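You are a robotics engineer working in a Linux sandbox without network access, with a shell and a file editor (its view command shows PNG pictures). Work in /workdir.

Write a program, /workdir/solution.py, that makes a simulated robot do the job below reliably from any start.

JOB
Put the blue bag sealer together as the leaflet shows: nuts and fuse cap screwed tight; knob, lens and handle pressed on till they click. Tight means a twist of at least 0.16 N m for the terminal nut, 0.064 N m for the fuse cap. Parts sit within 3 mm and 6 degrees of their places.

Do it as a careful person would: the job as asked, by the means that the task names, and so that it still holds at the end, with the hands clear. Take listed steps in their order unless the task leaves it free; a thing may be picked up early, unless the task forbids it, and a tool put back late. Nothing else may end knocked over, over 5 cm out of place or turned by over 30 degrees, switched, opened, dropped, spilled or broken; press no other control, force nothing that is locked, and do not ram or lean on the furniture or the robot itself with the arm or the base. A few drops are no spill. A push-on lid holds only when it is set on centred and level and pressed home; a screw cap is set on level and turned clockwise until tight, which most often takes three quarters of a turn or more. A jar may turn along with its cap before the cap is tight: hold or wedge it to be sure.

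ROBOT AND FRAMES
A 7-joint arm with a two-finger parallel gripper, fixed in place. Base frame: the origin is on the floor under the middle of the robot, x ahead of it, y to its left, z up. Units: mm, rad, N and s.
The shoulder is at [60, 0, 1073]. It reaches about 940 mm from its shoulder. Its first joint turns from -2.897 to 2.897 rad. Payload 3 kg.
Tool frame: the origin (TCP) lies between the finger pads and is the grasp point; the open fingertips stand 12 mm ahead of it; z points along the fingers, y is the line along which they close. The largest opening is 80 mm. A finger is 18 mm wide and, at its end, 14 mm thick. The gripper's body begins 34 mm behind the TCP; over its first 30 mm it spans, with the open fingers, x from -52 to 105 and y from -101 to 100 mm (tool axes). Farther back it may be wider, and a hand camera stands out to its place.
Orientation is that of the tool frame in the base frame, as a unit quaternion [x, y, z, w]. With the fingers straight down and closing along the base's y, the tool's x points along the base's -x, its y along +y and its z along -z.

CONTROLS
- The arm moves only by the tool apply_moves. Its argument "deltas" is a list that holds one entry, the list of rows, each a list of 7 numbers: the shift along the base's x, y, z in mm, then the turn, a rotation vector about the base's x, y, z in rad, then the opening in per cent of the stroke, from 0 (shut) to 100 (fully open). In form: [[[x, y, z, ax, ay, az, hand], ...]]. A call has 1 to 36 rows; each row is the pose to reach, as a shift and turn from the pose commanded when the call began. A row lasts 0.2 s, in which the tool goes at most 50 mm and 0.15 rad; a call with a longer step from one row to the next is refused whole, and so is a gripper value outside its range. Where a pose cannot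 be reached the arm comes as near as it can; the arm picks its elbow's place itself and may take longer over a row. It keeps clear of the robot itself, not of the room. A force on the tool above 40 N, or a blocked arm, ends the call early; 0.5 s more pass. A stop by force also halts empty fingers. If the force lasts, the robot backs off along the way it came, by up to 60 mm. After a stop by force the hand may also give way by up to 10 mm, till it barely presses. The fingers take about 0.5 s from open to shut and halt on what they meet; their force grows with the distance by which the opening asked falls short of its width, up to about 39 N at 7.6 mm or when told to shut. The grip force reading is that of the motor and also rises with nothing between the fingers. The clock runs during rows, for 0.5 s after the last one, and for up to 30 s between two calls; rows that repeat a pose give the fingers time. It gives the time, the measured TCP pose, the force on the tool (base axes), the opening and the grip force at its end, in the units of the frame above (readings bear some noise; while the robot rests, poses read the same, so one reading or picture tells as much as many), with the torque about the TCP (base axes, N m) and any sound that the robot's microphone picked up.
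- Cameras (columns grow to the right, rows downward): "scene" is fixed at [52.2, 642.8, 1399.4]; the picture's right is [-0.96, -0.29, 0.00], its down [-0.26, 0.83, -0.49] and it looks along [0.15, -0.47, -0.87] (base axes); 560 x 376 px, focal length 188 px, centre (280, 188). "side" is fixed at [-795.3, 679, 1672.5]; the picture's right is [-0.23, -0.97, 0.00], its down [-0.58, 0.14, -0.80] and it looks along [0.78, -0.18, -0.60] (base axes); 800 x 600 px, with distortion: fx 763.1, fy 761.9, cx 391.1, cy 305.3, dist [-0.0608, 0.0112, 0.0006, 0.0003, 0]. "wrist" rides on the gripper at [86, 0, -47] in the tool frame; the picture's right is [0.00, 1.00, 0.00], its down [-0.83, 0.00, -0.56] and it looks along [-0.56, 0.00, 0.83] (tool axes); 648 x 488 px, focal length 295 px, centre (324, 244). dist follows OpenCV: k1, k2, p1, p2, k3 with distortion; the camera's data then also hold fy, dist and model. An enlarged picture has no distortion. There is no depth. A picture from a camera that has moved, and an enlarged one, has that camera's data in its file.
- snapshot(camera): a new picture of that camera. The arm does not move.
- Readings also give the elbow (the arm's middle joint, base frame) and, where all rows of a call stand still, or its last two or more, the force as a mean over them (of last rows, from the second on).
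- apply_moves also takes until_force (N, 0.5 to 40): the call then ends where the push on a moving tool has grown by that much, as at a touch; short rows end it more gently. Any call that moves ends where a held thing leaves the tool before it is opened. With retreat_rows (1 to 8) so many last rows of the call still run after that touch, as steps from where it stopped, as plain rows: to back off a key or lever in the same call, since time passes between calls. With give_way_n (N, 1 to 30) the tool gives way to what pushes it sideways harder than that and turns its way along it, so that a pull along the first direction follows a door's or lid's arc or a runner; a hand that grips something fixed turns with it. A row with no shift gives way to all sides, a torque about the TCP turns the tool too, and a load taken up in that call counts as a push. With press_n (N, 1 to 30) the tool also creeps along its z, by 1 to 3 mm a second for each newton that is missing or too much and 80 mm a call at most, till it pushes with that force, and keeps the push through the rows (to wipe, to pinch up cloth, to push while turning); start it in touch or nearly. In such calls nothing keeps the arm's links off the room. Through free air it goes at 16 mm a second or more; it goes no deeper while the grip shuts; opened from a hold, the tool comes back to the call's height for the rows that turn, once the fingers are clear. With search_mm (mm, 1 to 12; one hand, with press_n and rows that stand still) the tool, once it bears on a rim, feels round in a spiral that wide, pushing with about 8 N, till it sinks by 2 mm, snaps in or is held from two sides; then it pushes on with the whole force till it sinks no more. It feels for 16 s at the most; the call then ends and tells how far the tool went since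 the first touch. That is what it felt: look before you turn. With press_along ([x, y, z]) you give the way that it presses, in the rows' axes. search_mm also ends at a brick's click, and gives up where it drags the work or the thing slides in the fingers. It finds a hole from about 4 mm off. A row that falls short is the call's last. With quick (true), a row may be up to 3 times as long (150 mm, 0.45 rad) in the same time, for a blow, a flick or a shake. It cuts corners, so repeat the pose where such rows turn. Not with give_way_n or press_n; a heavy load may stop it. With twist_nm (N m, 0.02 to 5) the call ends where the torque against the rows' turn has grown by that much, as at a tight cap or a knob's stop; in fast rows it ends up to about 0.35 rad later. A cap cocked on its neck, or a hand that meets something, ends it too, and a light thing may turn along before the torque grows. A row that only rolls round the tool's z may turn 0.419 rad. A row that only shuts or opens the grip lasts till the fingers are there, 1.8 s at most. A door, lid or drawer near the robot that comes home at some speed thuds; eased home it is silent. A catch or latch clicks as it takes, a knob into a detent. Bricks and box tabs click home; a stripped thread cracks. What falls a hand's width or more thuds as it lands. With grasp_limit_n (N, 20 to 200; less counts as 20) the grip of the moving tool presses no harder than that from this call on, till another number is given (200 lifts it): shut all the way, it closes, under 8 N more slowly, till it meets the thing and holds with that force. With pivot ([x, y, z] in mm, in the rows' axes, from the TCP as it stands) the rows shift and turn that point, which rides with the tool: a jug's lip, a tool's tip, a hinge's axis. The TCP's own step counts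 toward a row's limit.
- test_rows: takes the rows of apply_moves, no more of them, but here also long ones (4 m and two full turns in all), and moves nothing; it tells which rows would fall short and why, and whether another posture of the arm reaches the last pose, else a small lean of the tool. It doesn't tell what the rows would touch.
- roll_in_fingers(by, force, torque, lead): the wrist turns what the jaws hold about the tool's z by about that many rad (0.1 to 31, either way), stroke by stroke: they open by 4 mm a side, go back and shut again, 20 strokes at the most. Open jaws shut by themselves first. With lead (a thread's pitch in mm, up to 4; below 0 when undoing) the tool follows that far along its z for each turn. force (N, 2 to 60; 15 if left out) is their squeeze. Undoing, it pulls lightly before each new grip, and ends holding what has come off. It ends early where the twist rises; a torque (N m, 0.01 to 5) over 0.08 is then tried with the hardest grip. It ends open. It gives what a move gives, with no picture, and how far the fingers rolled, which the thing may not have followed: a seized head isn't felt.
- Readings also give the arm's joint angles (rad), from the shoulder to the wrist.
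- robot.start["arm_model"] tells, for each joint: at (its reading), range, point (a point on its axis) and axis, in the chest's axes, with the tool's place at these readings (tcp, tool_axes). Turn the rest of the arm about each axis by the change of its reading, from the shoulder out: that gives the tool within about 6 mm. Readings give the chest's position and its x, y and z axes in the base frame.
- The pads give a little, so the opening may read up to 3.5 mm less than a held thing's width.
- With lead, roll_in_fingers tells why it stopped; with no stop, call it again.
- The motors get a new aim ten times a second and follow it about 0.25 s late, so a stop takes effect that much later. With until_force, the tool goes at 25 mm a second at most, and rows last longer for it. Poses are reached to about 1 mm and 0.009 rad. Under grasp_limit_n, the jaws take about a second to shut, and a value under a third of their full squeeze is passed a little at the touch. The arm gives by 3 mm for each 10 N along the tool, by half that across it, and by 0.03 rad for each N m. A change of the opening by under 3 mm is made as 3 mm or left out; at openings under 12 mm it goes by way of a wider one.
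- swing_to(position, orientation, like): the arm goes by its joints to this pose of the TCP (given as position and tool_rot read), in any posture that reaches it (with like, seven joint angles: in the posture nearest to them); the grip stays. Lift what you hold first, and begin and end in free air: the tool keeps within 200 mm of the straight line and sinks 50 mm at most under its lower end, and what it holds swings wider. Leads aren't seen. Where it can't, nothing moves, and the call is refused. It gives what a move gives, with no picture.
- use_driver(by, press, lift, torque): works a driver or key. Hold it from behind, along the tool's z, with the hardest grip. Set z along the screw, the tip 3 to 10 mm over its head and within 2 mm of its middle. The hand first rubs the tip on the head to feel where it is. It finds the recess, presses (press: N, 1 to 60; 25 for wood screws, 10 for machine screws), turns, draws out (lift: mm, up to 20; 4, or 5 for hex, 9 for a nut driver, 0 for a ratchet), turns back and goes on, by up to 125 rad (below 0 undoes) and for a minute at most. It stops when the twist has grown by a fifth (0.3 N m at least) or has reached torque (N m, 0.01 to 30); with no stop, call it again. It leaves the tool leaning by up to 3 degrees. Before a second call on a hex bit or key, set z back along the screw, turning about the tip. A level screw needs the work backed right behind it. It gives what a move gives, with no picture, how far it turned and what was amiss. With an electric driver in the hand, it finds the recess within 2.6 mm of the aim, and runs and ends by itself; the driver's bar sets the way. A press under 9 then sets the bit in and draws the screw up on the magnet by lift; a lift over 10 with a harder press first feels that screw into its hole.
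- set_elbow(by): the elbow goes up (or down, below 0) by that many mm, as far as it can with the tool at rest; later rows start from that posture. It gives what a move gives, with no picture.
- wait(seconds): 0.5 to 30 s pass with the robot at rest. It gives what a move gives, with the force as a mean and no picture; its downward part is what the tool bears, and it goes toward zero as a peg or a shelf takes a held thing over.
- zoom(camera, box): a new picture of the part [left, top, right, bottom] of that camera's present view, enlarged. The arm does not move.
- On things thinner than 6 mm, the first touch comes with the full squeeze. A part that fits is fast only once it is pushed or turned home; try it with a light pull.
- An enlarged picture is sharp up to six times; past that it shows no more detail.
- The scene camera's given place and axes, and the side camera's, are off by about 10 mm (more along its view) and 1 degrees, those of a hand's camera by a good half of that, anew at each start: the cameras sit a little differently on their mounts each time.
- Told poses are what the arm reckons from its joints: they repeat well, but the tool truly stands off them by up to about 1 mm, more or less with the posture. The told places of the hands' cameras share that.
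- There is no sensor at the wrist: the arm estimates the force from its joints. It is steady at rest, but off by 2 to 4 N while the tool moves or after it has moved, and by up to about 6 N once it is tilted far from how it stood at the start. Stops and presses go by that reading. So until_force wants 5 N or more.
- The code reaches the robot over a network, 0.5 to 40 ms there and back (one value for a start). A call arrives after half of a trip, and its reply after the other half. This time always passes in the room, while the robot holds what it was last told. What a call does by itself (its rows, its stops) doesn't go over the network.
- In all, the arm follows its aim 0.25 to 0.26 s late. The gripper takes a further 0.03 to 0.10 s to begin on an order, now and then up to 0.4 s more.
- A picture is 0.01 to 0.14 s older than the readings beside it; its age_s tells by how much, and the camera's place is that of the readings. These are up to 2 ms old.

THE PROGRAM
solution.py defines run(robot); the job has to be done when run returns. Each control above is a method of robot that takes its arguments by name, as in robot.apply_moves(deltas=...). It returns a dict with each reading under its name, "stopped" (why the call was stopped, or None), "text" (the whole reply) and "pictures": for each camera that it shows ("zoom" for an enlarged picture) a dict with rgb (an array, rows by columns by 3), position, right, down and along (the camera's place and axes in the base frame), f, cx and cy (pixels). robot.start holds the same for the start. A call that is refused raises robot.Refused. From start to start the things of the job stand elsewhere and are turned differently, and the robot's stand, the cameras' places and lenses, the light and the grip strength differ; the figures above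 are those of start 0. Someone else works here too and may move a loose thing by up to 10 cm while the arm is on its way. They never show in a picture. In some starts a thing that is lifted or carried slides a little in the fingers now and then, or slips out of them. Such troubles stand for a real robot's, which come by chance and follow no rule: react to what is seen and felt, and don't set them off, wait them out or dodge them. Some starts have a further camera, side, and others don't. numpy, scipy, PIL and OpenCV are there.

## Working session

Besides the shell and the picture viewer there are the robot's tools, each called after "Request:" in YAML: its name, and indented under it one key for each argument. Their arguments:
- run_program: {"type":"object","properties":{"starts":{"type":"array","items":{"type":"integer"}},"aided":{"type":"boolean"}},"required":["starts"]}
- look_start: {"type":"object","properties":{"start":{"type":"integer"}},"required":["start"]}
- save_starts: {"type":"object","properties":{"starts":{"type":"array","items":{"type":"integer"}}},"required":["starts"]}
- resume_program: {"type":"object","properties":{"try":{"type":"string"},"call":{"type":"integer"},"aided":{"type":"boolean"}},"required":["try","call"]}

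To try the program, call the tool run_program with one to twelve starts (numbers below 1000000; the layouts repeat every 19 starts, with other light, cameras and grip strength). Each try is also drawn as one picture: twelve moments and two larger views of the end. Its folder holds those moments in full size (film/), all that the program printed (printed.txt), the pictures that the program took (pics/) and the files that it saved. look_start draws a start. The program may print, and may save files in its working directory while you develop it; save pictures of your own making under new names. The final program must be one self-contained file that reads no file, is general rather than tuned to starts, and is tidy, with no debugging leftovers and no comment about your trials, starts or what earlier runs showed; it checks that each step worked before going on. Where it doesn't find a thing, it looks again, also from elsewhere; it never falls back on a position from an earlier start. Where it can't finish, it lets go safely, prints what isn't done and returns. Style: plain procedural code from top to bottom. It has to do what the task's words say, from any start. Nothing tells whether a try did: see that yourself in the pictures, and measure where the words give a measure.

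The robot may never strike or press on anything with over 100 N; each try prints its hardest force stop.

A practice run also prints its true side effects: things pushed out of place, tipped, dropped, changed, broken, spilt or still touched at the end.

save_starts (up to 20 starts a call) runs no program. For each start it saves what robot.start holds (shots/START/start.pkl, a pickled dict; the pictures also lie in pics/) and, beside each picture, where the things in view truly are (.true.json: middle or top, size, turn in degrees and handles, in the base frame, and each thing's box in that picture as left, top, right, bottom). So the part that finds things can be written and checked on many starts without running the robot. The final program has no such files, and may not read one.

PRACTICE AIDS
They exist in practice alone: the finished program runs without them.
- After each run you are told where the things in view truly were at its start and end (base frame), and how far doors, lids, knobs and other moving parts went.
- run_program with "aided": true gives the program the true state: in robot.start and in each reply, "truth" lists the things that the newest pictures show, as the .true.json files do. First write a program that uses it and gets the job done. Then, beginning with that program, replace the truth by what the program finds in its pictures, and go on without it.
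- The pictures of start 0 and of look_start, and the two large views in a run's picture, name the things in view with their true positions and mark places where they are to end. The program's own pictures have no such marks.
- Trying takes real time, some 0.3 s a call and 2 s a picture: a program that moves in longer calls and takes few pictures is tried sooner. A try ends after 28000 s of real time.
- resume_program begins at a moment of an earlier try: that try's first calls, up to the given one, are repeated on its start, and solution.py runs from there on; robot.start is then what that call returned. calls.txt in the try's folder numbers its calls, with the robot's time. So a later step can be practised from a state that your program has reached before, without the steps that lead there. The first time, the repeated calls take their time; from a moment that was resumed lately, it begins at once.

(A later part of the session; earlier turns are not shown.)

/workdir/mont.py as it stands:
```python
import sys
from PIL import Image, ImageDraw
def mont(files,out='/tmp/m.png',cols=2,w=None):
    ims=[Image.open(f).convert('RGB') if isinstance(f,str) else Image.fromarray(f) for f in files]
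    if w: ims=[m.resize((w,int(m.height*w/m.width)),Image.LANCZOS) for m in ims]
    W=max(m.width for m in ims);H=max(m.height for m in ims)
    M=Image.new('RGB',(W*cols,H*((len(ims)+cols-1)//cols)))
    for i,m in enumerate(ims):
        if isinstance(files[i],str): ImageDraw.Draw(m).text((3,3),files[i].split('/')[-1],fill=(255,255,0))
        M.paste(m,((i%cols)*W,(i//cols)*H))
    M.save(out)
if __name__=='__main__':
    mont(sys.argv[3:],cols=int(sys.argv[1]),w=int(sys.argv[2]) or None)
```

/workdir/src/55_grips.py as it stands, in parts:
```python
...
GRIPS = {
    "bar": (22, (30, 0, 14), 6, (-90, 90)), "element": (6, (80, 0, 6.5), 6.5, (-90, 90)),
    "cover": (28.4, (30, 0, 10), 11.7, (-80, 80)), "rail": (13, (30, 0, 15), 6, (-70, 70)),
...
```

```bash
cd /workdir; ./py rep.py 022 6 | cut -c1-150
```

```text
===== 022_start1
 ## pressure arm
    held#393 True 0.35 0.59 [-3.9 -0.6 2.3] [ 2 158 1] w 35.9
    held#405 True 0.50 0.51 [-0.4 0.1 -0.3] [ 0 41 -2] w 35.9
 ## handle
    INSPECT handle False 0.66 0.66 0.55 0.61 [8.9 0.8 9.3] [ 0 -89 -18]
    TRUE arm handle [110.6 9.7 114.7] yaw -1 tilt 0 [105. 125.]
    held#471 True 0.62 0.65 [-0.9 -0. 0.4] [ 2 75 -2] w 45.5
    held#473 True 0.66 0.65 [-2.9 0.2 0.7] [ 0 30 2] w 45.5
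    INSPECT handle False 0.64 0.64 0.41 0.84 [-0.1 6.6 0.2] [-2 23 11]
    TRUE arm handle [110.7 18.9 115.6] yaw 1 tilt 1 [106. 127.]
   TROUBLE the handle does not sit right
   END ['handle'] real 1089
===== 022_start5
 ## strip cover
    held#210 True 0.69 0.68 [-2. 0.1 -7.7] [ 2 -23 1] w 27.5
 ## lamp lens
    grip False w 79.5 force 0.1 at [ 404.5 -136.1 62.9 heading 1.62 wrist -0.02
    grip False w 80.0 force 0.1 at [ 403. -138.5 64.4 heading 1.62 wrist -0.02
    grip False w 80.0 force 0.1 at [ 402. -138.9 64.3 heading 1.62 wrist -0.02
    grip False w 80.0 force 0.1 at [ 400.5 -137.7 71. heading 2.41 wrist 0.77
    grip False w 79.5 force 0.0 at [ 400.4 -138.6 70.7 heading 0.58 wrist -1.06
    grip False w 80.0 force 0.0 at [ 401.1 -138. 65.9 heading 1.89 wrist 0.24
   TROUBLE the lamp lens does not sit right
 ## hinge pin
    look#516 False 0.32 0.33 None at None
    grip False w 79.8 force 0.2 at [371.3 -20.1 154.8 heading 1.56 wrist -0.22
    !! LOOK_FOR hinge pin
 ## handle
    look#553 False 0.23 0.32 None at None
    grip False w 80.0 force 0.1 at [269.4 18. 157.6 heading 3.14 wrist 1.19
    !! LOOK_FOR handle
    INSPECT handle False 0.78 0.78 0.76 0.71 [-0.4 1.2 -1.4] [ 4 30 0]
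    TRUE arm handle [110.5 12.3 115.2] yaw 1 tilt 0 [105. 125.]
    held#603 True 0.57 0.61 [-4.2 0. 4. ] [ -2 120 -5] w 45.6
   TROUBLE the handle does not sit right
   END ['lamp lens', 'handle'] real 1327
===== 022_start7
 ## heating element
    INSPECT element False 0.65 0.65 0.14 0.36 None
    TRUE heating element [ 36.5 52.8 117.2] yaw 0 tilt 0 [117. 119.]
    !! LOOK_FOR heating element
    #97 apply {} [331.9 97.4 319.1] F [0.9, -0.6, -0.6] w 79.8 | out of reach, approached as far as the arm can: row 19 (row 19:
    #101 apply {} [331. 99.9 329.4] F [0.7, -1.7, -1.1] w 79.8 | out of reach, approached as far as the arm can: row 7 (row 7: t
    #103 apply {} [335. 98.7 328.6] F [1.5, 1.4, 1.0] w 79.8 | out of reach, approached as far as the arm can: row 1 (row 1: the
   TROUBLE the heating element is not in sight
 ## fuse
    look#150 False 0.59 0.60 None at None
    grip False w 79.8 force 0.1 at [ 415.8 -146.6 170.9 heading 1.85 wrist 0.05
    !! LOOK_FOR fuse
    #197 apply {} [ -0. 97. 222.8] F [0.6, -0.4, -1.3] w 79.8 | out of reach, approached as far as the arm can: row 8 (row 8: th
    #201 apply {} [198.1 171.2 248.6] F [1.6, -0.8, -0.1] w 79.8 | out of reach, approached as far as the arm can: row 2 (row 2:
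    #203 apply {} [245.6 154.1 243.3] F [0.7, -1.2, -1.5] w 79.8 | out of reach, approached as far as the arm can: row 3 (row 3:
   TROUBLE the fuse is not in sight
 ## timer knob
    grip False w 79.8 force 0.1 at [348.9 -91.1 85.2 heading 2.09 wrist 0.15
    grip False w 79.4 force 0.0 at [348.1 -91.8 91.3 heading 1.04 wrist -0.90
    grip False w 79.8 force 0.0 at [348.9 -89.9 83.4 heading 3.14 wrist 1.20
    grip False w 79.8 force 0.0 at [349.4 -89.9 84.9 heading 2.62 wrist 0.68
    look#286 False 0.23 0.18 None at None
    grip False w 79.8 force 0.1 at [344.8 -83.5 59.8 heading 0.52 wrist -1.43
   TROUBLE the timer knob is not in sight
 ## pressure arm
    INSPECT arm False 0.62 0.62 0.76 0.76 [ 0. 0.3 -1.4] [ 9 10 3]
    TRUE blue pressure arm [ 1.5 12.5 91.8] yaw 0 tilt 1 [ 68. 116.]
    INSPECT arm False 0.62 0.62 0.73 0.73 [ 0.1 0.9 -1.4] [ 5 10 0]
    TRUE blue pressure arm [ 1.4 12.2 91.8] yaw 0 tilt 1 [ 68. 116.]
    INSPECT arm False 0.60 0.60 0.73 0.73 [-1. 0.6 0.8] [ 9 28 -2]
    TRUE blue pressure arm [ 1. 12.9 93.8] yaw 0 tilt 2 [ 67. 121.]
   TROUBLE the pressure arm does not sit right
   END ['heating element', 'terminal nut by the hinge', 'terminal nut at the free end', 'strip cover', 'back clamp rail', 'front
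===== 022_start10
 ## heating element
    grip False w 80.0 force 0.1 at [-251.4 -87.8 63.3 heading 3.14 wrist 0.21
    look#53 False 0.01 0.01 None at None
    grip False w 80.0 force 0.1 at [-251.8 -87.9 154.2 heading 3.14 wrist 0.21
    !! LOOK_FOR heating element
   TROUBLE the heating element is not in sight
 ## fuse
    #134 apply {'grasp_limit_n': 200} [ 358.2 -135. 35.2] F [0.9, 1.7, -0.4] w 5.0 | heard: thud, thud
 ## pressure arm
   TROUBLE the pressure arm is out of reach
   END ['heating element', 'terminal nut by the hinge', 'terminal nut at the free end', 'strip cover', 'back clamp rail', 'front
===== 022_start11
 ## heating element
    held#67 True 0.82 0.63 [ 0. 0.1 -2.3] [ 1 -32 0] w 4.8
 ## strip cover
    held#200 True 0.64 0.64 [ 0.5 0. -3. ] [ 0 -69 -1] w 27.8
 ## front clamp rail
    #247 apply {} [-269.8 60.8 74.4] F [0.5, 0.7, -1.6] w 0.0 | stopped in row 8: the held thing left the tool
    transport False [-269.8 60.8 74.4] 2.1s
    !! LOOK_FOR front clamp rail
    held#275 True 0.58 0.80 [ 0.4 -0.1 -2.1] [ 0 -62 -1] w 12.0
 ## pressure arm
    held#417 True 0.63 0.63 [-0.1 -0.2 -2.8] [-1 4 3] w 35.8
 ## hinge pin
    held#439 True 0.60 0.60 [ 0.2 -0.5 0.1] [59 0 -5] w 14.2
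    held#447 False 0.25 0.25 [ 0. -0. 0.] [0 0 0] w 14.2
 ## handle
    held#470 True 0.51 0.51 [-2.3 0.3 0.8] [-1 -2 -1] w 45.5
    INSPECT handle False 0.63 0.63 0.49 0.50 [-1. -1.6 -2. ] [-10 37 24]
    TRUE arm handle [108.8 10.7 114.8] yaw 0 tilt 0 [105. 125.]
    INSPECT handle False 0.63 0.63 0.64 0.56 [-0.7 -1.3 -1.5] [ 3 31 -6]
    TRUE arm handle [108.9 10.6 114.5] yaw 0 tilt 0 [105. 125.]
    INSPECT handle False 0.63 0.63 0.49 0.49 [-0.9 -1.8 -2. ] [-8 33 16]
   TROUBLE the sealer's case is not in sight
   END ['handle'] real 1118
===== 022_start12
 ## fuse cap
    grip False w 80.0 force 0.0 at [418.8 -71.4 72.6 heading 3.13 wrist 1.30
    look#295 False 0.13 0.13 None at None
    grip False w 80.0 force 0.0 at [418.8 -70.6 162.1 heading 2.10 wrist 0.27
    !! LOOK_FOR fuse cap
 ## pressure arm
    held#429 True 0.65 0.63 [-1.8 0.3 -2.9] [-2 36 4] w 35.8
 ## handle
    INSPECT handle False 0.70 0.70 0.65 0.65 [5.3 0.3 4.2] [ 0 -45 -8]
    TRUE arm handle [110. 9.9 113.8] yaw 0 tilt 0 [105. 125.]
    INSPECT handle False 0.69 0.69 0.63 0.63 [2.2 0.9 1.2] [ 0 -30 -3]
    TRUE arm handle [110.2 11.7 113.7] yaw 0 tilt 0 [105. 125.]
    INSPECT handle False 0.70 0.70 0.51 0.51 [ 7.5 -1.6 6.8] [ -9 -83 10]
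    TRUE arm handle [109.2 7.8 113.8] yaw 0 tilt 0 [105. 125.]
   TROUBLE the handle does not sit right
   END ['handle'] real 1035
===== 022_start14
 ## heating element
    INSPECT element False 0.73 0.73 0.19 0.38 None
    TRUE heating element [ 35.8 -26.2 118.4] yaw 0 tilt 0 [117. 119.]
    !! LOOK_FOR heating element
    #107 apply {} [-236.9 74.9 173.3] F [-1.4, -6.2, -2.4] w 80.0 | out of reach, approached as far as the arm can: row 16 (row 
    #109 apply {} [-247.9 73.9 174.2] F [-2.7, -2.3, -0.7] w 80.0 | out of reach, approached as far as the arm can: row 1 (row 1
    #111 apply {} [-248.9 74.6 173.8] F [-0.8, -0.3, -0.8] w 80.0 | out of reach, approached as far as the arm can: row 1 (row 1
   TROUBLE the heating element is not in sight
 ## fuse
    look#160 False 0.53 0.57 None at None
    grip False w 80.0 force 0.1 at [379.6 -74.4 170.8 heading 1.88 wrist 0.03
    !! LOOK_FOR fuse
   TROUBLE the fuse is out of reach
 ## timer knob
    grip False w 80.0 force 0.1 at [248.4 -12.8 84.2 heading 2.61 wrist 0.55
    grip False w 79.6 force 0.1 at [248.9 -11.3 72.4 heading 0.53 wrist -1.54
    grip False w 80.0 force 0.0 at [249.5 -11.7 66.2 heading 1.58 wrist -0.49
    grip False w 79.8 force 0.0 at [249.2 -12.9 72.5 heading 2.10 wrist 0.04
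    grip False w 80.0 force 0.1 at [250.1 -8.9 72.8 heading -3.14 wrist 1.08
    grip False w 79.8 force 0.1 at [249.8 -10.8 71. heading 1.05 wrist -1.01
   TROUBLE the timer knob does not sit right
 ## lamp lens
    grip False w 80.0 force 0.3 at [ 349.8 -106. 70.7 heading 1.58 wrist -0.29
    grip False w 80.0 force 0.2 at [ 349.2 -110.2 70.6 heading 1.31 wrist -0.55
    grip False w 80.0 force 0.0 at [ 348.4 -105.9 70.7 heading 2.09 wrist 0.22
    grip False w 79.8 force 0.1 at [ 347.8 -110.3 70.9 heading 1.31 wrist -0.56
    grip False w 79.8 force 0.0 at [ 346. -108.9 70.8 heading 2.61 wrist 0.74
    grip False w 79.8 force 0.0 at [ 347.3 -110.4 70.9 heading 1.31 wrist -0.56
   TROUBLE the lamp lens does not sit right
 ## pressure arm
    grip False w 79.6 force 0.0 at [ 0.8 -116. 85. heading -3.01 wrist 0.81
    INSPECT arm False 0.70 0.70 0.77 0.78 [ 0.1 0.3 -1.3] [ 3 10 4]
    TRUE blue pressure arm [ 0.4 12.4 92.4] yaw 1 tilt 1 [ 68. 116.]
    grip False w 80.0 force 0.0 at [ 22.3 12.1 152.7 heading -3.14 wrist 0.74
    INSPECT arm False 0.67 0.67 0.81 0.81 [-0.3 -0.6 -1.3] [ 3 11 -3]
    TRUE blue pressure arm [-0.2 11.7 92.7] yaw 0 tilt 1 [ 68. 116.]
   TROUBLE the pressure arm does not sit right
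   END ['heating element', 'terminal nut by the hinge', 'terminal nut at the free end', 'strip cover', 'back clamp rail', 'front
===== 022_start16
 ## terminal nut at the free end
    INSPECT nut False 0.75 0.75 0.31 0.89 [-0.2 0.1 6.1] [2 2 0]
    TRUE terminal nut [-75.8 12.7 76.2] yaw 52 tilt 0 [69. 82.]
    TRUE terminal nut [144.3 12.1 82.4] yaw 200 tilt 0 [75. 88.]
 ## handle
    INSPECT handle False 0.68 0.68 0.65 0.64 [ 4.6 -0.4 4.5] [ 2 -39 -3]
    TRUE arm handle [110.1 11.2 115. ] yaw 0 tilt 0 [105. 125.]
    INSPECT handle False 0.70 0.70 0.66 0.67 [2.7 0.2 2.3] [ 1 -13 3]
    TRUE arm handle [110.2 12.2 115. ] yaw 1 tilt 0 [105. 125.]
    INSPECT handle False 0.70 0.70 0.66 0.65 [1.8 0.2 2. ] [ 2 -28 0]
    TRUE arm handle [110.2 12.3 115.2] yaw 1 tilt 0 [105. 125.]
   END [] real 877
```

```bash
cd /workdir && for d in runs/01[789]_start* runs/020_start* runs/022_start*; do [ -f $d/dev.txt ] && echo "$d $(grep -o '"element": ([^)]*)' $d/solution.py | sed -n 2p) $(sed -n '/^## heating/,/^== state/p' $d/dev.txt | grep -E '^  grip|INSPECT' | head -2 | cut -c1-75 | tr '\n' ' ')"; done | cut -c1-220; grep -n '"element": (6' runs/01[79]_start*/solution.py | cut -c1-200 | awk -F: '!s[substr($1,1,8)]++'; sed -n '/^## heating/,/LOOK_FOR/p' runs/022_start10/dev.txt | cut -c1-200
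```

```text
runs/017_start1 "element": (6, (80, 0, 8.5)   grip True w 4.8 force 32.8 at [-256.6 -115.6   20.3 heading 3.07 wrist 0.   INSPECT element True 0.71 0.91 0.93 [-0.5  0.1 -0.4] [ 0  0 -3] 
runs/017_start2 "element": (6, (80, 0, 8.5)   grip True w 5.0 force 38.8 at [-275.3 -111.5   20.  heading 3.07 wrist 0.   INSPECT element True 0.71 0.88 0.89 [-0.9  0.  -0.5] [ 0 -1 -4] 
runs/017_start3 "element": (6, (80, 0, 8.5)   grip True w 5.0 force 29.5 at [-278.5 -109.8   19.7 heading -3.10 wrist 0   INSPECT element True 0.68 0.94 0.90 [-0.4  0.4 -0.8] [0 4 0] 
runs/017_start4 "element": (6, (80, 0, 8.5)   grip True w 4.8 force 33.2 at [-260.2  -85.8   20.2 heading 3.07 wrist 0.   INSPECT element True 0.71 0.89 0.90 [-0.6  0.2 -0.5] [-1  1  2] 
runs/018_start3 "element": (6, (80, 0, 8.5) 
runs/019_start10 "element": (6, (80, 0, 8.5)   grip True w 4.8 force 38.6 at [-251.6  -88.1   20.3 heading 3.14 wrist 0.   INSPECT element True 0.75 0.75 0.93 0.91 [ 0.3 -0.1 -0.3] [-1  0 -3] 
runs/019_start11 "element": (6, (80, 0, 8.5)   grip True w 4.8 force 36.2 at [-267.9  -50.9   20.4 heading -3.09 wrist 0   INSPECT element False 0.70 0.70 0.19 0.40 None 
runs/019_start5 "element": (6, (80, 0, 8.5)   grip True w 4.8 force 35.1 at [-239.7 -103.    20.  heading -3.11 wrist 0   INSPECT element True 0.80 0.80 0.94 0.96 [ 0.2  0.6 -0.6] [0 2 0] 
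runs/019_start7 "element": (6, (80, 0, 8.5) 
runs/019_start8 "element": (6, (80, 0, 8.5)   grip True w 4.8 force 27.9 at [-259.7  -80.    20.1 heading -3.10 wrist 0   INSPECT element True 0.77 0.77 0.92 0.92 [ 0.4  0.2 -0.2] [-1  0  4] 
runs/019_start9 "element": (6, (80, 0, 8.5)   grip True w 4.8 force 39.2 at [-282.9 -101.3   19.1 heading 3.07 wrist 0.   INSPECT element True 0.71 0.71 0.89 0.87 [-0.7  0.4 -1. ] [0 4 1] 
runs/020_start10 "element": (6, (80, 0, 6.5) 
runs/020_start11 "element": (6, (80, 0, 6.5)   grip True w 4.8 force 36.5 at [-278.8  -54.2   19.  heading -3.09 wrist 0   INSPECT element True 0.69 0.69 0.85 0.84 [-0.2  0.1 -1. ] [ 0  2 -2] 
runs/020_start12 "element": (6, (80, 0, 6.5) 
runs/020_start13 "element": (6, (80, 0, 6.5) 
runs/020_start16 "element": (6, (80, 0, 6.5) 
runs/020_start18 "element": (6, (80, 0, 6.5) 
runs/020_start5 "element": (6, (80, 0, 6.5) 
runs/020_start7 "element": (6, (80, 0, 6.5)   grip True w 4.9 force 32.8 at [-278.2 -126.5   17.5 heading 3.08 wrist 0.   INSPECT element True 0.69 0.69 0.91 0.52 [-0.7  0.3 -1.1] [ 0  4 -1] 
runs/020_start8 "element": (6, (80, 0, 6.5) 
runs/020_start9 "element": (6, (80, 0, 6.5)   grip True w 4.8 force 38.7 at [-283.6 -102.6   18.  heading 3.07 wrist 0.   INSPECT element True 0.71 0.71 0.86 0.86 [-0.3  0.5 -0.9] [ 0  3 -2] 
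runs/022_start1 "element": (6, (80, 0, 6.5)   grip True w 4.8 force 32.3 at [-257.4 -117.    18.4 heading 3.07 wrist 0.   INSPECT element True 0.72 0.72 0.92 0.95 [-0.8 -0.  -0.4] [0 0 2] 
runs/022_start10 "element": (6, (80, 0, 6.5)   grip False w 80.0 force 0.1 at [-251.4  -87.8   63.3 heading 3.14 wrist 0   grip False w 80.0 force 0.1 at [-251.8  -87.9  154.2 heading 3.14 wrist 0 
runs/022_start11 "element": (6, (80, 0, 6.5)   grip True w 4.8 force 35.2 at [-268.9  -51.1   19.2 heading -3.09 wrist 0   INSPECT element True 0.71 0.71 0.88 0.91 [-0.2 -0.2 -0.8] [ 0  4 -3] 
runs/022_start12 "element": (6, (80, 0, 6.5)   grip True w 4.8 force 35.3 at [-261.5 -123.9   18.  heading -3.12 wrist 0   INSPECT element True 0.77 0.77 0.87 0.90 [-0.2  0.  -0.9] [0 4 5] 
runs/022_start14 "element": (6, (80, 0, 6.5)   grip True w 2.5 force 43.8 at [-293.4  -94.4   18.6 heading -3.13 wrist 0   INSPECT element False 0.73 0.73 0.19 0.38 None 
runs/022_start16 "element": (6, (80, 0, 6.5)   grip True w 4.8 force 38.3 at [-294.6 -123.5   18.4 heading 3.05 wrist 0.   INSPECT element True 0.76 0.76 0.92 0.85 [-0.4  0.  -0.1] [ 0 -1 -5] 
runs/022_start5 "element": (6, (80, 0, 6.5)   grip True w 5.0 force 34.7 at [-239.4 -103.4   18.3 heading -3.10 wrist 0   INSPECT element True 0.79 0.79 0.96 0.95 [ 0.2  0.3 -0.3] [0 0 1] 
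runs/022_start7 "element": (6, (80, 0, 6.5)   grip True w 3.8 force 33.4 at [-277.3 -130.5   17.7 heading 3.08 wrist 0.   INSPECT element False 0.65 0.65 0.14 0.36 None 
runs/017_start1/solution.py:949:    "bar": (22, (45, 0, 15)), "element": (6, (80, 0, 8.5)), "cover": (28.4, (30, 0, 14.5)),
runs/019_start10/solution.py:967:    "bar": (22, (45, 0, 15)), "element": (6, (80, 0, 8.5)), "cover": (28.4, (30, 0, 14.5)),
## heating element
   choice [80.   0.   6.5] direct cost 2 lean/roll -0.00 0.00 pitch 0.00 head 3.14 swing 0.0 gap 4.0 low 6.1 0.1s
   look#43 True 0.82 0.82 [ 0.4 -0.1  0.2] [0 0 1] at [-331.5  -87.7   12.2] [0 1 0]
   choice [80.   0.   6.5] direct cost 2 lean/roll -0.00 0.00 pitch 0.00 head 3.14 swing 0.0 gap 4.2 low 6.3 0.1s
   look#45 True 0.77 0.69 [-0.  -0.1  0.2] [0 0 0] at [-331.5  -87.8   12.3] [0 0 0]
  grip False w 80.0 force 0.1 at [-251.4  -87.8   63.3 heading 3.14 wrist 0.21
   choice [80.   0.   6.5] direct cost 2 lean/roll -0.00 0.00 pitch 0.00 head 3.14 swing 0.0 gap 4.4 low 6.5 0.3s
   look#53 False 0.01 0.01 None at None
  grip False w 80.0 force 0.1 at [-251.8  -87.9  154.2 heading 3.14 wrist 0.21
  !! LOOK_FOR heating element
```

```bash
cd /workdir && for s in 10 14 7; do echo start $s; grep -E "^ *(4[5-9]|5[0-2])\b" runs/022_start$s/calls.txt | cut -c1-220; done; sed -n '/^## heating/,/INSPECT/p' runs/022_start14/dev.txt | cut -c1-200;  sed -n '/^## heating/,/INSPECT/p' runs/019_start11/dev.txt | cut -c1-200
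```

```text
start 10
45 96.0 s snapshot
46 97.6 s apply_moves
47 99.5 s apply_moves
48 100.6 s apply_moves
49 101.5 s apply_moves
50 103.6 s apply_moves
51 105.0 s apply_moves
52 106.4 s apply_moves
start 14
45 93.7 s snapshot
46 98.1 s apply_moves
47 98.1 s snapshot
48 99.7 s apply_moves
49 99.7 s snapshot
50 101.3 s apply_moves
51 103.2 s apply_moves
52 104.5 s apply_moves
start 7
45 92.8 s apply_moves
46 93.7 s apply_moves
47 93.8 s snapshot
48 98.2 s apply_moves
49 98.2 s snapshot
50 99.8 s apply_moves
51 99.8 s snapshot
52 101.5 s apply_moves
## heating element
   choice [80.   0.   6.5] direct cost 2 lean/roll -0.00 0.00 pitch -0.00 head -3.13 swing 0.0 gap 3.3 low 6.3 0.2s
   look#47 True 0.78 0.78 [-0.2 -0.1 -0.2] [0 0 1] at [-373.5  -95.    11.4] [ 0  0 10]
   choice [80.   0.   6.5] direct cost 2 lean/roll -0.00 0.00 pitch -0.00 head -3.13 swing 0.0 gap 3.1 low 6.1 0.1s
   look#49 True 0.71 0.66 [-0.   0.1  0.1] [0 0 0] at [-373.5  -94.9   11.5] [ 0 -1 10]
  grip True w 2.5 force 43.8 at [-293.4  -94.4   18.6 heading -3.13 wrist 0.25
   held#54 True 0.66 0.49 [ 0.3 -0.8  0.3] [  1   5 -10] w 1.0
   transport True [114.7  13.1  96.3] 6.0s
   held#57 True 0.72 0.64 [ 0.2 -0.9 -0.1] [ 0 -3  6] w 0.8
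   case#57 True 0.77 0.77 [-0.  -0.4  0.1] [0 0 0]
   held#59 True 0.72 0.60 [ 0.1 -0.3 -0.4] [ 0 -5  3] w 0.8
   case#59 True 0.79 0.79 [-0.1  0.2  0.2] [0 0 0]
   held#61 True 0.71 0.69 [-0.2 -0.  -0. ] [0 2 0] w 0.8
  set_on True [-0.3 -0.2  6.4]
   case#66 True 0.73 0.73 [ 0.3 -1.6 -0.2] [  0   0 -12]
   seat#66 inf 0.73 0.73 0.19 0.38 None
  INSPECT element False 0.73 0.73 0.19 0.38 None
## heating element
   look#38 True 0.60 0.60 [ 0.4  0.4 -0.1] [0 0 2] at [-348.3  -55.3   12.1] [ 0  1 58]
   look#40 True 0.58 0.57 [ 0.  -0.2  0.1] [ 0  0 -1] at [-348.3  -55.5   12.3] [ 0  1 57]
  grip True w 4.8 force 36.2 at [-267.9  -50.9   20.4 heading -3.09 wrist 0.29
   held#45 True 0.73 0.72 [-1.  -0.2  0.2] [0 4 3] w 4.8
  #46 apply {} [ -9.1  -8.2 160.1] F [2.0, -0.3, -0.9] w 0.0 | stopped in row 11: the held thing left the tool; the commanded pose is now the measured one
   held#47 False 0.16 0.22 [0. 0. 0.] [0 0 0] w 0.0
   case#47 True 0.72 0.72 [0.2 0.1 0.1] [0 0 0]
   case#52 True 0.70 0.70 [-0.1 -0.  -0.1] [0 0 0]
   seat#52 inf 0.70 0.70 0.19 0.40 None
  INSPECT element False 0.70 0.70 0.19 0.40 None
```

```bash
cd /workdir && sed -i 's/"element": (6, (80, 0, 6.5), 6.5,/"element": (6, (80, 0, 8.3), 4.7,/' src/55_grips.py && sed -n '/^## timer/,/TROUBLE/p' runs/022_start7/dev.txt | cut -c1-200 | head -12; sed -n '/^## timer/,/TROUBLE/p' runs/022_start14/dev.txt | cut -c1-200 | head -12; sed -n '/^## lamp/,/TROUBLE/p' runs/022_start5/dev.txt | cut -c1-200 | head -24;  grep spotted runs/022_start7/dev.txt | cut -c1-600
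```

```text
## timer knob
   choice [ 0.  0. 15.] direct cost 0 lean/roll -0.00 -0.00 pitch -0.00 head 2.09 swing 0.0 gap 4.2 low 6.4 0.5s
   look#244 True 0.42 0.48 [ -3.8   6.7 -10.6] [0 0 0] at [344.4 -84.4  -6.3] [0 0 0]
   choice [ 0. -0. 21.] direct cost 80 lean/roll -0.00 -0.00 pitch -0.00 head 2.09 swing 0.0 gap -0.3 low 1.8 3.6s
   look#246 True 0.53 0.60 [ 4.5 -7.  12.1] [0 0 0] at [348.9 -91.4   5.8] [0 0 0]
  #248 apply {'until_force': 8.0} [348.8 -90.6  40.7] F [-0.7, -0.2, 2.1] w 35.7 | stopped in row 5: touch
  #249 apply {'until_force': 8.0} [348.5 -90.8  40.9] F [1.3, 0.6, 1.6] w 35.7 | stopped in row 2: touch
  grip False w 79.8 force 0.1 at [348.9 -91.1  85.2 heading 2.09 wrist 0.15
   choice [ 0.  0. 15.] direct cost 1 lean/roll -0.00 -0.00 pitch 0.00 head 1.05 swing 0.0 gap 5.7 low 7.9 0.2s
   look#254 True 0.63 0.63 [-0.7 -0.6  0.8] [0 0 0] at [348.3 -92.    6.7] [0 0 0]
   choice [ 0.  0. 15.] direct cost 1 lean/roll -0.00 -0.00 pitch 0.00 head 1.05 swing 0.0 gap 6.2 low 8.7 0.3s
   look#256 True 0.61 0.59 [ 0.3  0.4 -1.1] [0 0 0] at [348.5 -91.6   5.5] [0 0 0]
## timer knob
   choice [ 0.  0. 15.] direct cost 1 lean/roll -0.00 -0.00 pitch -0.00 head 2.62 swing 0.0 gap 3.6 low 7.3 0.3s
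   look#182 True 0.61 0.61 [-0.4  0.5 -0.5] [0 0 0] at [247.9 -12.4   4. ] [0 0 0]
   choice [ 0.  0. 15.] direct cost 1 lean/roll -0.00 -0.00 pitch -0.00 head 2.62 swing 0.0 gap 3.1 low 6.8 0.5s
   look#184 True 0.64 0.67 [ 0.2 -0.1  0.6] [0 0 0] at [248.1 -12.6   4.6] [0 0 0]
  #186 apply {'until_force': 8.0} [248.4 -12.6  39.8] F [-0.3, 1.1, 0.4] w 35.1 | stopped in row 4: touch
  #187 apply {'until_force': 8.0} [248.6 -12.6  39.8] F [-0.1, 0.8, -0.5] w 35.1 | stopped in row 3: touch
  grip False w 80.0 force 0.1 at [248.4 -12.8  84.2 heading 2.61 wrist 0.55
   choice [ 0.  0. 15.] direct cost 2 lean/roll -0.00 -0.00 pitch 0.00 head 0.52 swing 0.0 gap 3.1 low 7.3 0.3s
   look#192 True 0.75 0.75 [ 0.  -0.2  0.5] [0 0 0] at [248.1 -12.8   5.1] [0 0 0]
   choice [ 0.  0. 15.] direct cost 2 lean/roll -0.00 -0.00 pitch 0.00 head 0.52 swing 0.0 gap 3.2 low 7.8 0.6s
   look#194 True 0.74 0.72 [ 0.1  0.1 -0.6] [0 0 0] at [248.2 -12.7   4.5] [0 0 0]
## lamp lens
   choice [ 0.  0. 15.] direct cost 74 lean/roll -0.00 -0.00 pitch 0.00 head 1.62 swing 0.0 gap -4.0 low 6.6 5.8s
   look#388 True 0.68 0.71 [-0.3  0.5 -0.9] [0 0 0] at [ 404.4 -137.1    3.5] [-1 -1 52]
   choice [ 0.  0. 15.] direct cost 76 lean/roll -0.00 -0.00 pitch 0.00 head 1.62 swing 0.0 gap -4.5 low 5.7 10.2s
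   look#390 True 0.78 0.88 [0.1 0.1 0.1] [0 0 0] at [ 404.5 -137.     3.6] [-1 -1 52]
  grip False w 79.5 force 0.1 at [ 404.5 -136.1   62.9 heading 1.62 wrist -0.02
   choice [ 0.  0. 15.] direct cost 75 lean/roll -0.00 -0.00 pitch 0.00 head 1.62 swing 0.0 gap -4.4 low 5.8 7.1s
   look#398 True 0.77 0.77 [-1.5 -1.1  0. ] [0 0 0] at [ 403.  -138.2    3.6] [-1 -1 52]
   choice [ 0.  0. 15.] direct cost 78 lean/roll -0.00 -0.00 pitch 0.00 head 1.62 swing 0.0 gap -5.7 low 5.8 4.8s
   look#400 True 0.79 0.84 [ 0.1 -0.4  1. ] [0 0 0] at [ 403.1 -138.6    4.6] [-1 -1 52]
  grip False w 80.0 force 0.1 at [ 403.  -138.5   64.4 heading 1.62 wrist -0.02
   choice [ 0. -0. 17.] direct cost 77 lean/roll -0.00 -0.00 pitch -0.00 head 1.88 swing 0.0 gap -3.7 low 8.7 6.7s
   look#408 True 0.77 0.76 [-1.9  0.7 -2.5] [0 0 0] at [ 401.2 -138.     2.1] [-1 -1 52]
   choice [ 0.  0. 15.] direct cost 81 lean/roll -0.00 -0.00 pitch 0.00 head 1.62 swing 0.0 gap -7.4 low 4.2 10.1s
   look#410 True 0.75 0.80 [ 0.7 -1.1  2.4] [0 0 0] at [ 402.  -139.     4.4] [-1 -1 52]
  grip False w 80.0 force 0.1 at [ 402.  -138.9   64.3 heading 1.62 wrist -0.02
   choice [ 0. -0. 17.] direct cost 77 lean/roll -0.00 -0.00 pitch -0.00 head 1.88 swing 0.0 gap -3.8 low 8.6 7.2s
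   look#418 True 0.78 0.78 [-1.8  1.2 -2.4] [0 0 0] at [ 400.1 -137.9    2. ] [-1 -1 52]
   choice [ 0.  0. 15.] direct cost 81 lean/roll -0.00 -0.00 pitch -0.00 head 2.41 swing 0.0 gap -7.3 low 4.2 6.5s
   look#420 True 0.74 0.74 [ 0.2 -0.4  1.3] [0 0 0] at [ 400.3 -138.3    3.3] [-1 -1 52]
  #422 apply {'until_force': 8.0} [ 399.7 -138.3   25.9] F [-1.6, -0.1, 1.2] w 27.4 | stopped in row 7: touch
  #423 apply {'until_force': 8.0} [ 400.5 -137.8   26. ] F [-2.5, 0.0, 1.0] w 27.4 | stopped in row 3: touch
  grip False w 80.0 force 0.1 at [ 400.5 -137.7   71.  heading 2.41 wrist 0.77
   choice [ 0. -0. 17.] direct cost 79 lean/roll -0.00 -0.00 pitch -0.00 head 1.88 swing 0.0 gap -4.9 low 7.5 8.0s
  spotted [('tray', (352, -76, 0, 0.04)), ('rack', (-354, -84, 0, -0.07)), ('stand', (416, -146, 3, 0.03)), ('bar', (-360, -168, 12, -0.07)), ('element', (-357, -126, 12, -0.07)), ('nut', (353, -170, 4, -0.0)), ('nut', (290, -156, 4, -0.0)), ('cover', (-354, -82, 12, -0.07)), ('rail', (-349, 2, 11, -0.07)), ('rail', (-351, -38, 12, -0.07)), ('fuse', (416, -146, 3, 0.03)), ('cap', (288, -93, 4, -0.0)), ('knob', (348, -90, 3, 0.0)), ('lens', (234, -25, 0, 0.0)), ('arm', (48, -143, 0, 0.15)), ('pin', (412, -49, 17, 0.03)), ('handle', (308, -18, 5, 0.04))]
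  spotted [('tray', (351, -77, 0, 0.04)), ('rack', (-355, -84, 0, -0.07)), ('stand', (415, -146, 3, 0.03)), ('element', None), ('nut', (353, -170, 4, -0.0)), ('nut', (290, -156, 4, -0.0)), ('cover', (-355, -82, 11, -0.07)), ('rail', (-349, 2, 11, -0.07)), ('rail', (-352, -38, 11, -0.07)), ('fuse', (415, -146, 3, 0.03)), ('cap', (287, -92, 2, -0.0)), ('knob', (347, -90, 3, -0.0)), ('lens', (234, -25, 0, 0.0)), ('arm', (47, -142, 1, 0.15)), ('pin', (412, -48, 16, 0.02)), ('handle', (308, -18, 5, 0.04))]
  spotted [('tray', (352, -77, 0, 0.04)), ('rack', (-354, -82, 0, -0.07)), ('stand', (416, -146, 4, 0.02)), ('element', None), ('nut', (353, -170, 4, 0.0)), ('nut', (290, -156, 4, -0.0)), ('cover', (-354, -83, 12, -0.06)), ('rail', None), ('rail', None), ('fuse', (416, -146, 4, 0.02)), ('cap', (288, -93, 5, -0.0)), ('knob', (348, -91, 5, 0.0)), ('lens', (234, -26, 1, 0.0)), ('arm', (47, -143, 1, 0.15)), ('pin', (412, -50, 20, 0.01)), ('handle', (308, -18, 5, 0.04))]
  spotted [('tray', (352, -76, 0, 0.04)), ('rack', (-354, -82, 0, -0.07)), ('stand', (416, -146, 3, 0.03)), ('element', None), ('nut', (353, -170, 4, -0.0)), ('nut', (290, -156, 4, -0.0)), ('cover', (-354, -90, 11, 0.01)), ('rail', None), ('rail', None), ('fuse', None), ('cap', (288, -93, 4, -0.0)), ('knob', (348, -90, 4, 0.0)), ('lens', (234, -25, 0, 0.0)), ('arm', (47, -142, 1, 0.15)), ('pin', (412, -49, 17, 0.03)), ('handle', (308, -18, 5, 0.04))]
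  spotted [('tray', (352, -77, 0, 0.04)), ('rack', (-354, -81, 0, -0.07)), ('stand', (416, -147, 3, 0.02)), ('element', None), ('nut', (291, -156, 4, -0.0)), ('nut', (354, -170, 3, 0.0)), ('cover', (-354, -90, 12, 0.01)), ('rail', None), ('rail', None), ('fuse', None), ('cap', (288, -93, 4, 0.0)), ('knob', (348, -91, 4, 0.0)), ('lens', (234, -26, 0, 0.0)), ('arm', (47, -143, 1, 0.15)), ('pin', (412, -51, 20, 0.02)), ('handle', (308, -18, 5, 0.04))]
  spotted [('tray', (351, -76, 0, 0.04)), ('rack', (-355, -84, 0, -0.07)), ('stand', (416, -146, 3, 0.03)), ('element', None), ('nut', (290, -156, 4, -0.0)), ('nut', (354, -168, 4, -0.0)), ('cover', (-354, -90, 12, 0.01)), ('rail', None), ('rail', None), ('fuse', None), ('cap', (288, -93, 5, -0.0)), ('knob', None), ('lens', (234, -26, 1, -0.0)), ('arm', (47, -143, 1, 0.15)), ('pin', (413, -48, 17, 0.02)), ('handle', (312, -15, 5, 0.03))]
  spotted [('tray', (351, -76, 0, 0.04)), ('rack', (-354, -81, 0, -0.07)), ('stand', (416, -146, 4, 0.02)), ('element', None), ('nut', (291, -156, 4, -0.0)), ('nut', (354, -168, 5, 0.0)), ('cover', (-354, -90, 12, 0.01)), ('rail', None), ('rail', None), ('fuse', None), ('cap', (288, -93, 5, -0.0)), ('knob', None), ('lens', (234, -26, 1, -0.0)), ('arm', (47, -143, 1, 0.15)), ('pin', (412, -50, 20, 0.02)), ('handle', (312, -15, 5, 0.03))]
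```

```bash
cd /workdir && ./py show.py 022_start7 150:fuse 150 && cp /tmp/m.png /tmp/m1.png
```

```text
150 [('fuse', 0.59, 'pin_down'), ('fuse', 0.6, 'pin_down')]
150 [('fuse', 0.59, 'pin_down'), ('fuse', 0.6, 'pin_down')]
```

View /tmp/m1.png

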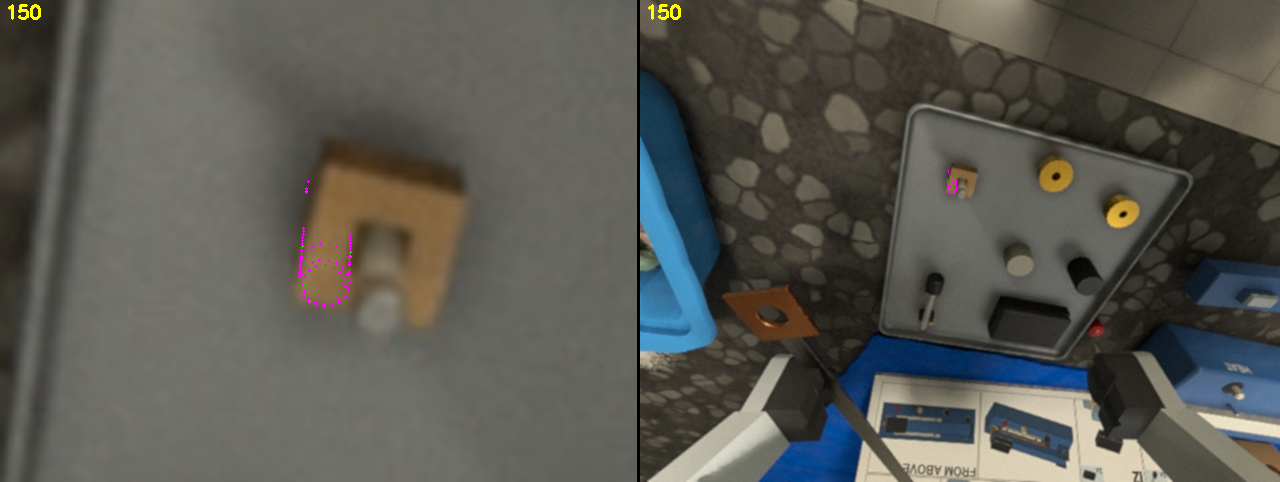

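```bash
cd /workdir && ls && wc -l src/*.py dev/*.py && cat build.sh
```

```text
__pycache__
ba.pkl
ba.py
build.sh
dev
devfit.py
devlib.py
ed.py
m_case.py
m_fing.py
m_fing2.py
m_parts.py
meas.py
mont.py
pics
prep.py
py
rep.py
runs
scratch
shots
show.py
solution.py
src
start0
summ.py
summ2.py
t_cal.py
t_find.py
truthlib.py
    50 src/10_geometry.py
   276 src/20_edges.py
   157 src/30_shapes.py
   108 src/32_calib.py
   133 src/34_finding.py
   134 src/36_hunting.py
   165 src/40_robot.py
    78 src/45_space.py
   195 src/50_survey.py
   148 src/55_grips.py
   137 src/60_fetch.py
   234 src/70_fitting.py
    54 src/80_main.py
    90 dev/common.py
    33 dev/exp1.py
    16 dev/exp2.py
    41 dev/exp3.py
    13 dev/exp4.py
    32 dev/exp5.py
    16 dev/exp6.py
    14 dev/skip.py
    23 dev/survey.py
  2147 total
#!/bin/bash
# usage: build.sh [dev files]  -> solution.py
cd /workdir; cat $(ls src/*.py | sort) "$@" > solution.py; python3 -m py_compile solution.py
```

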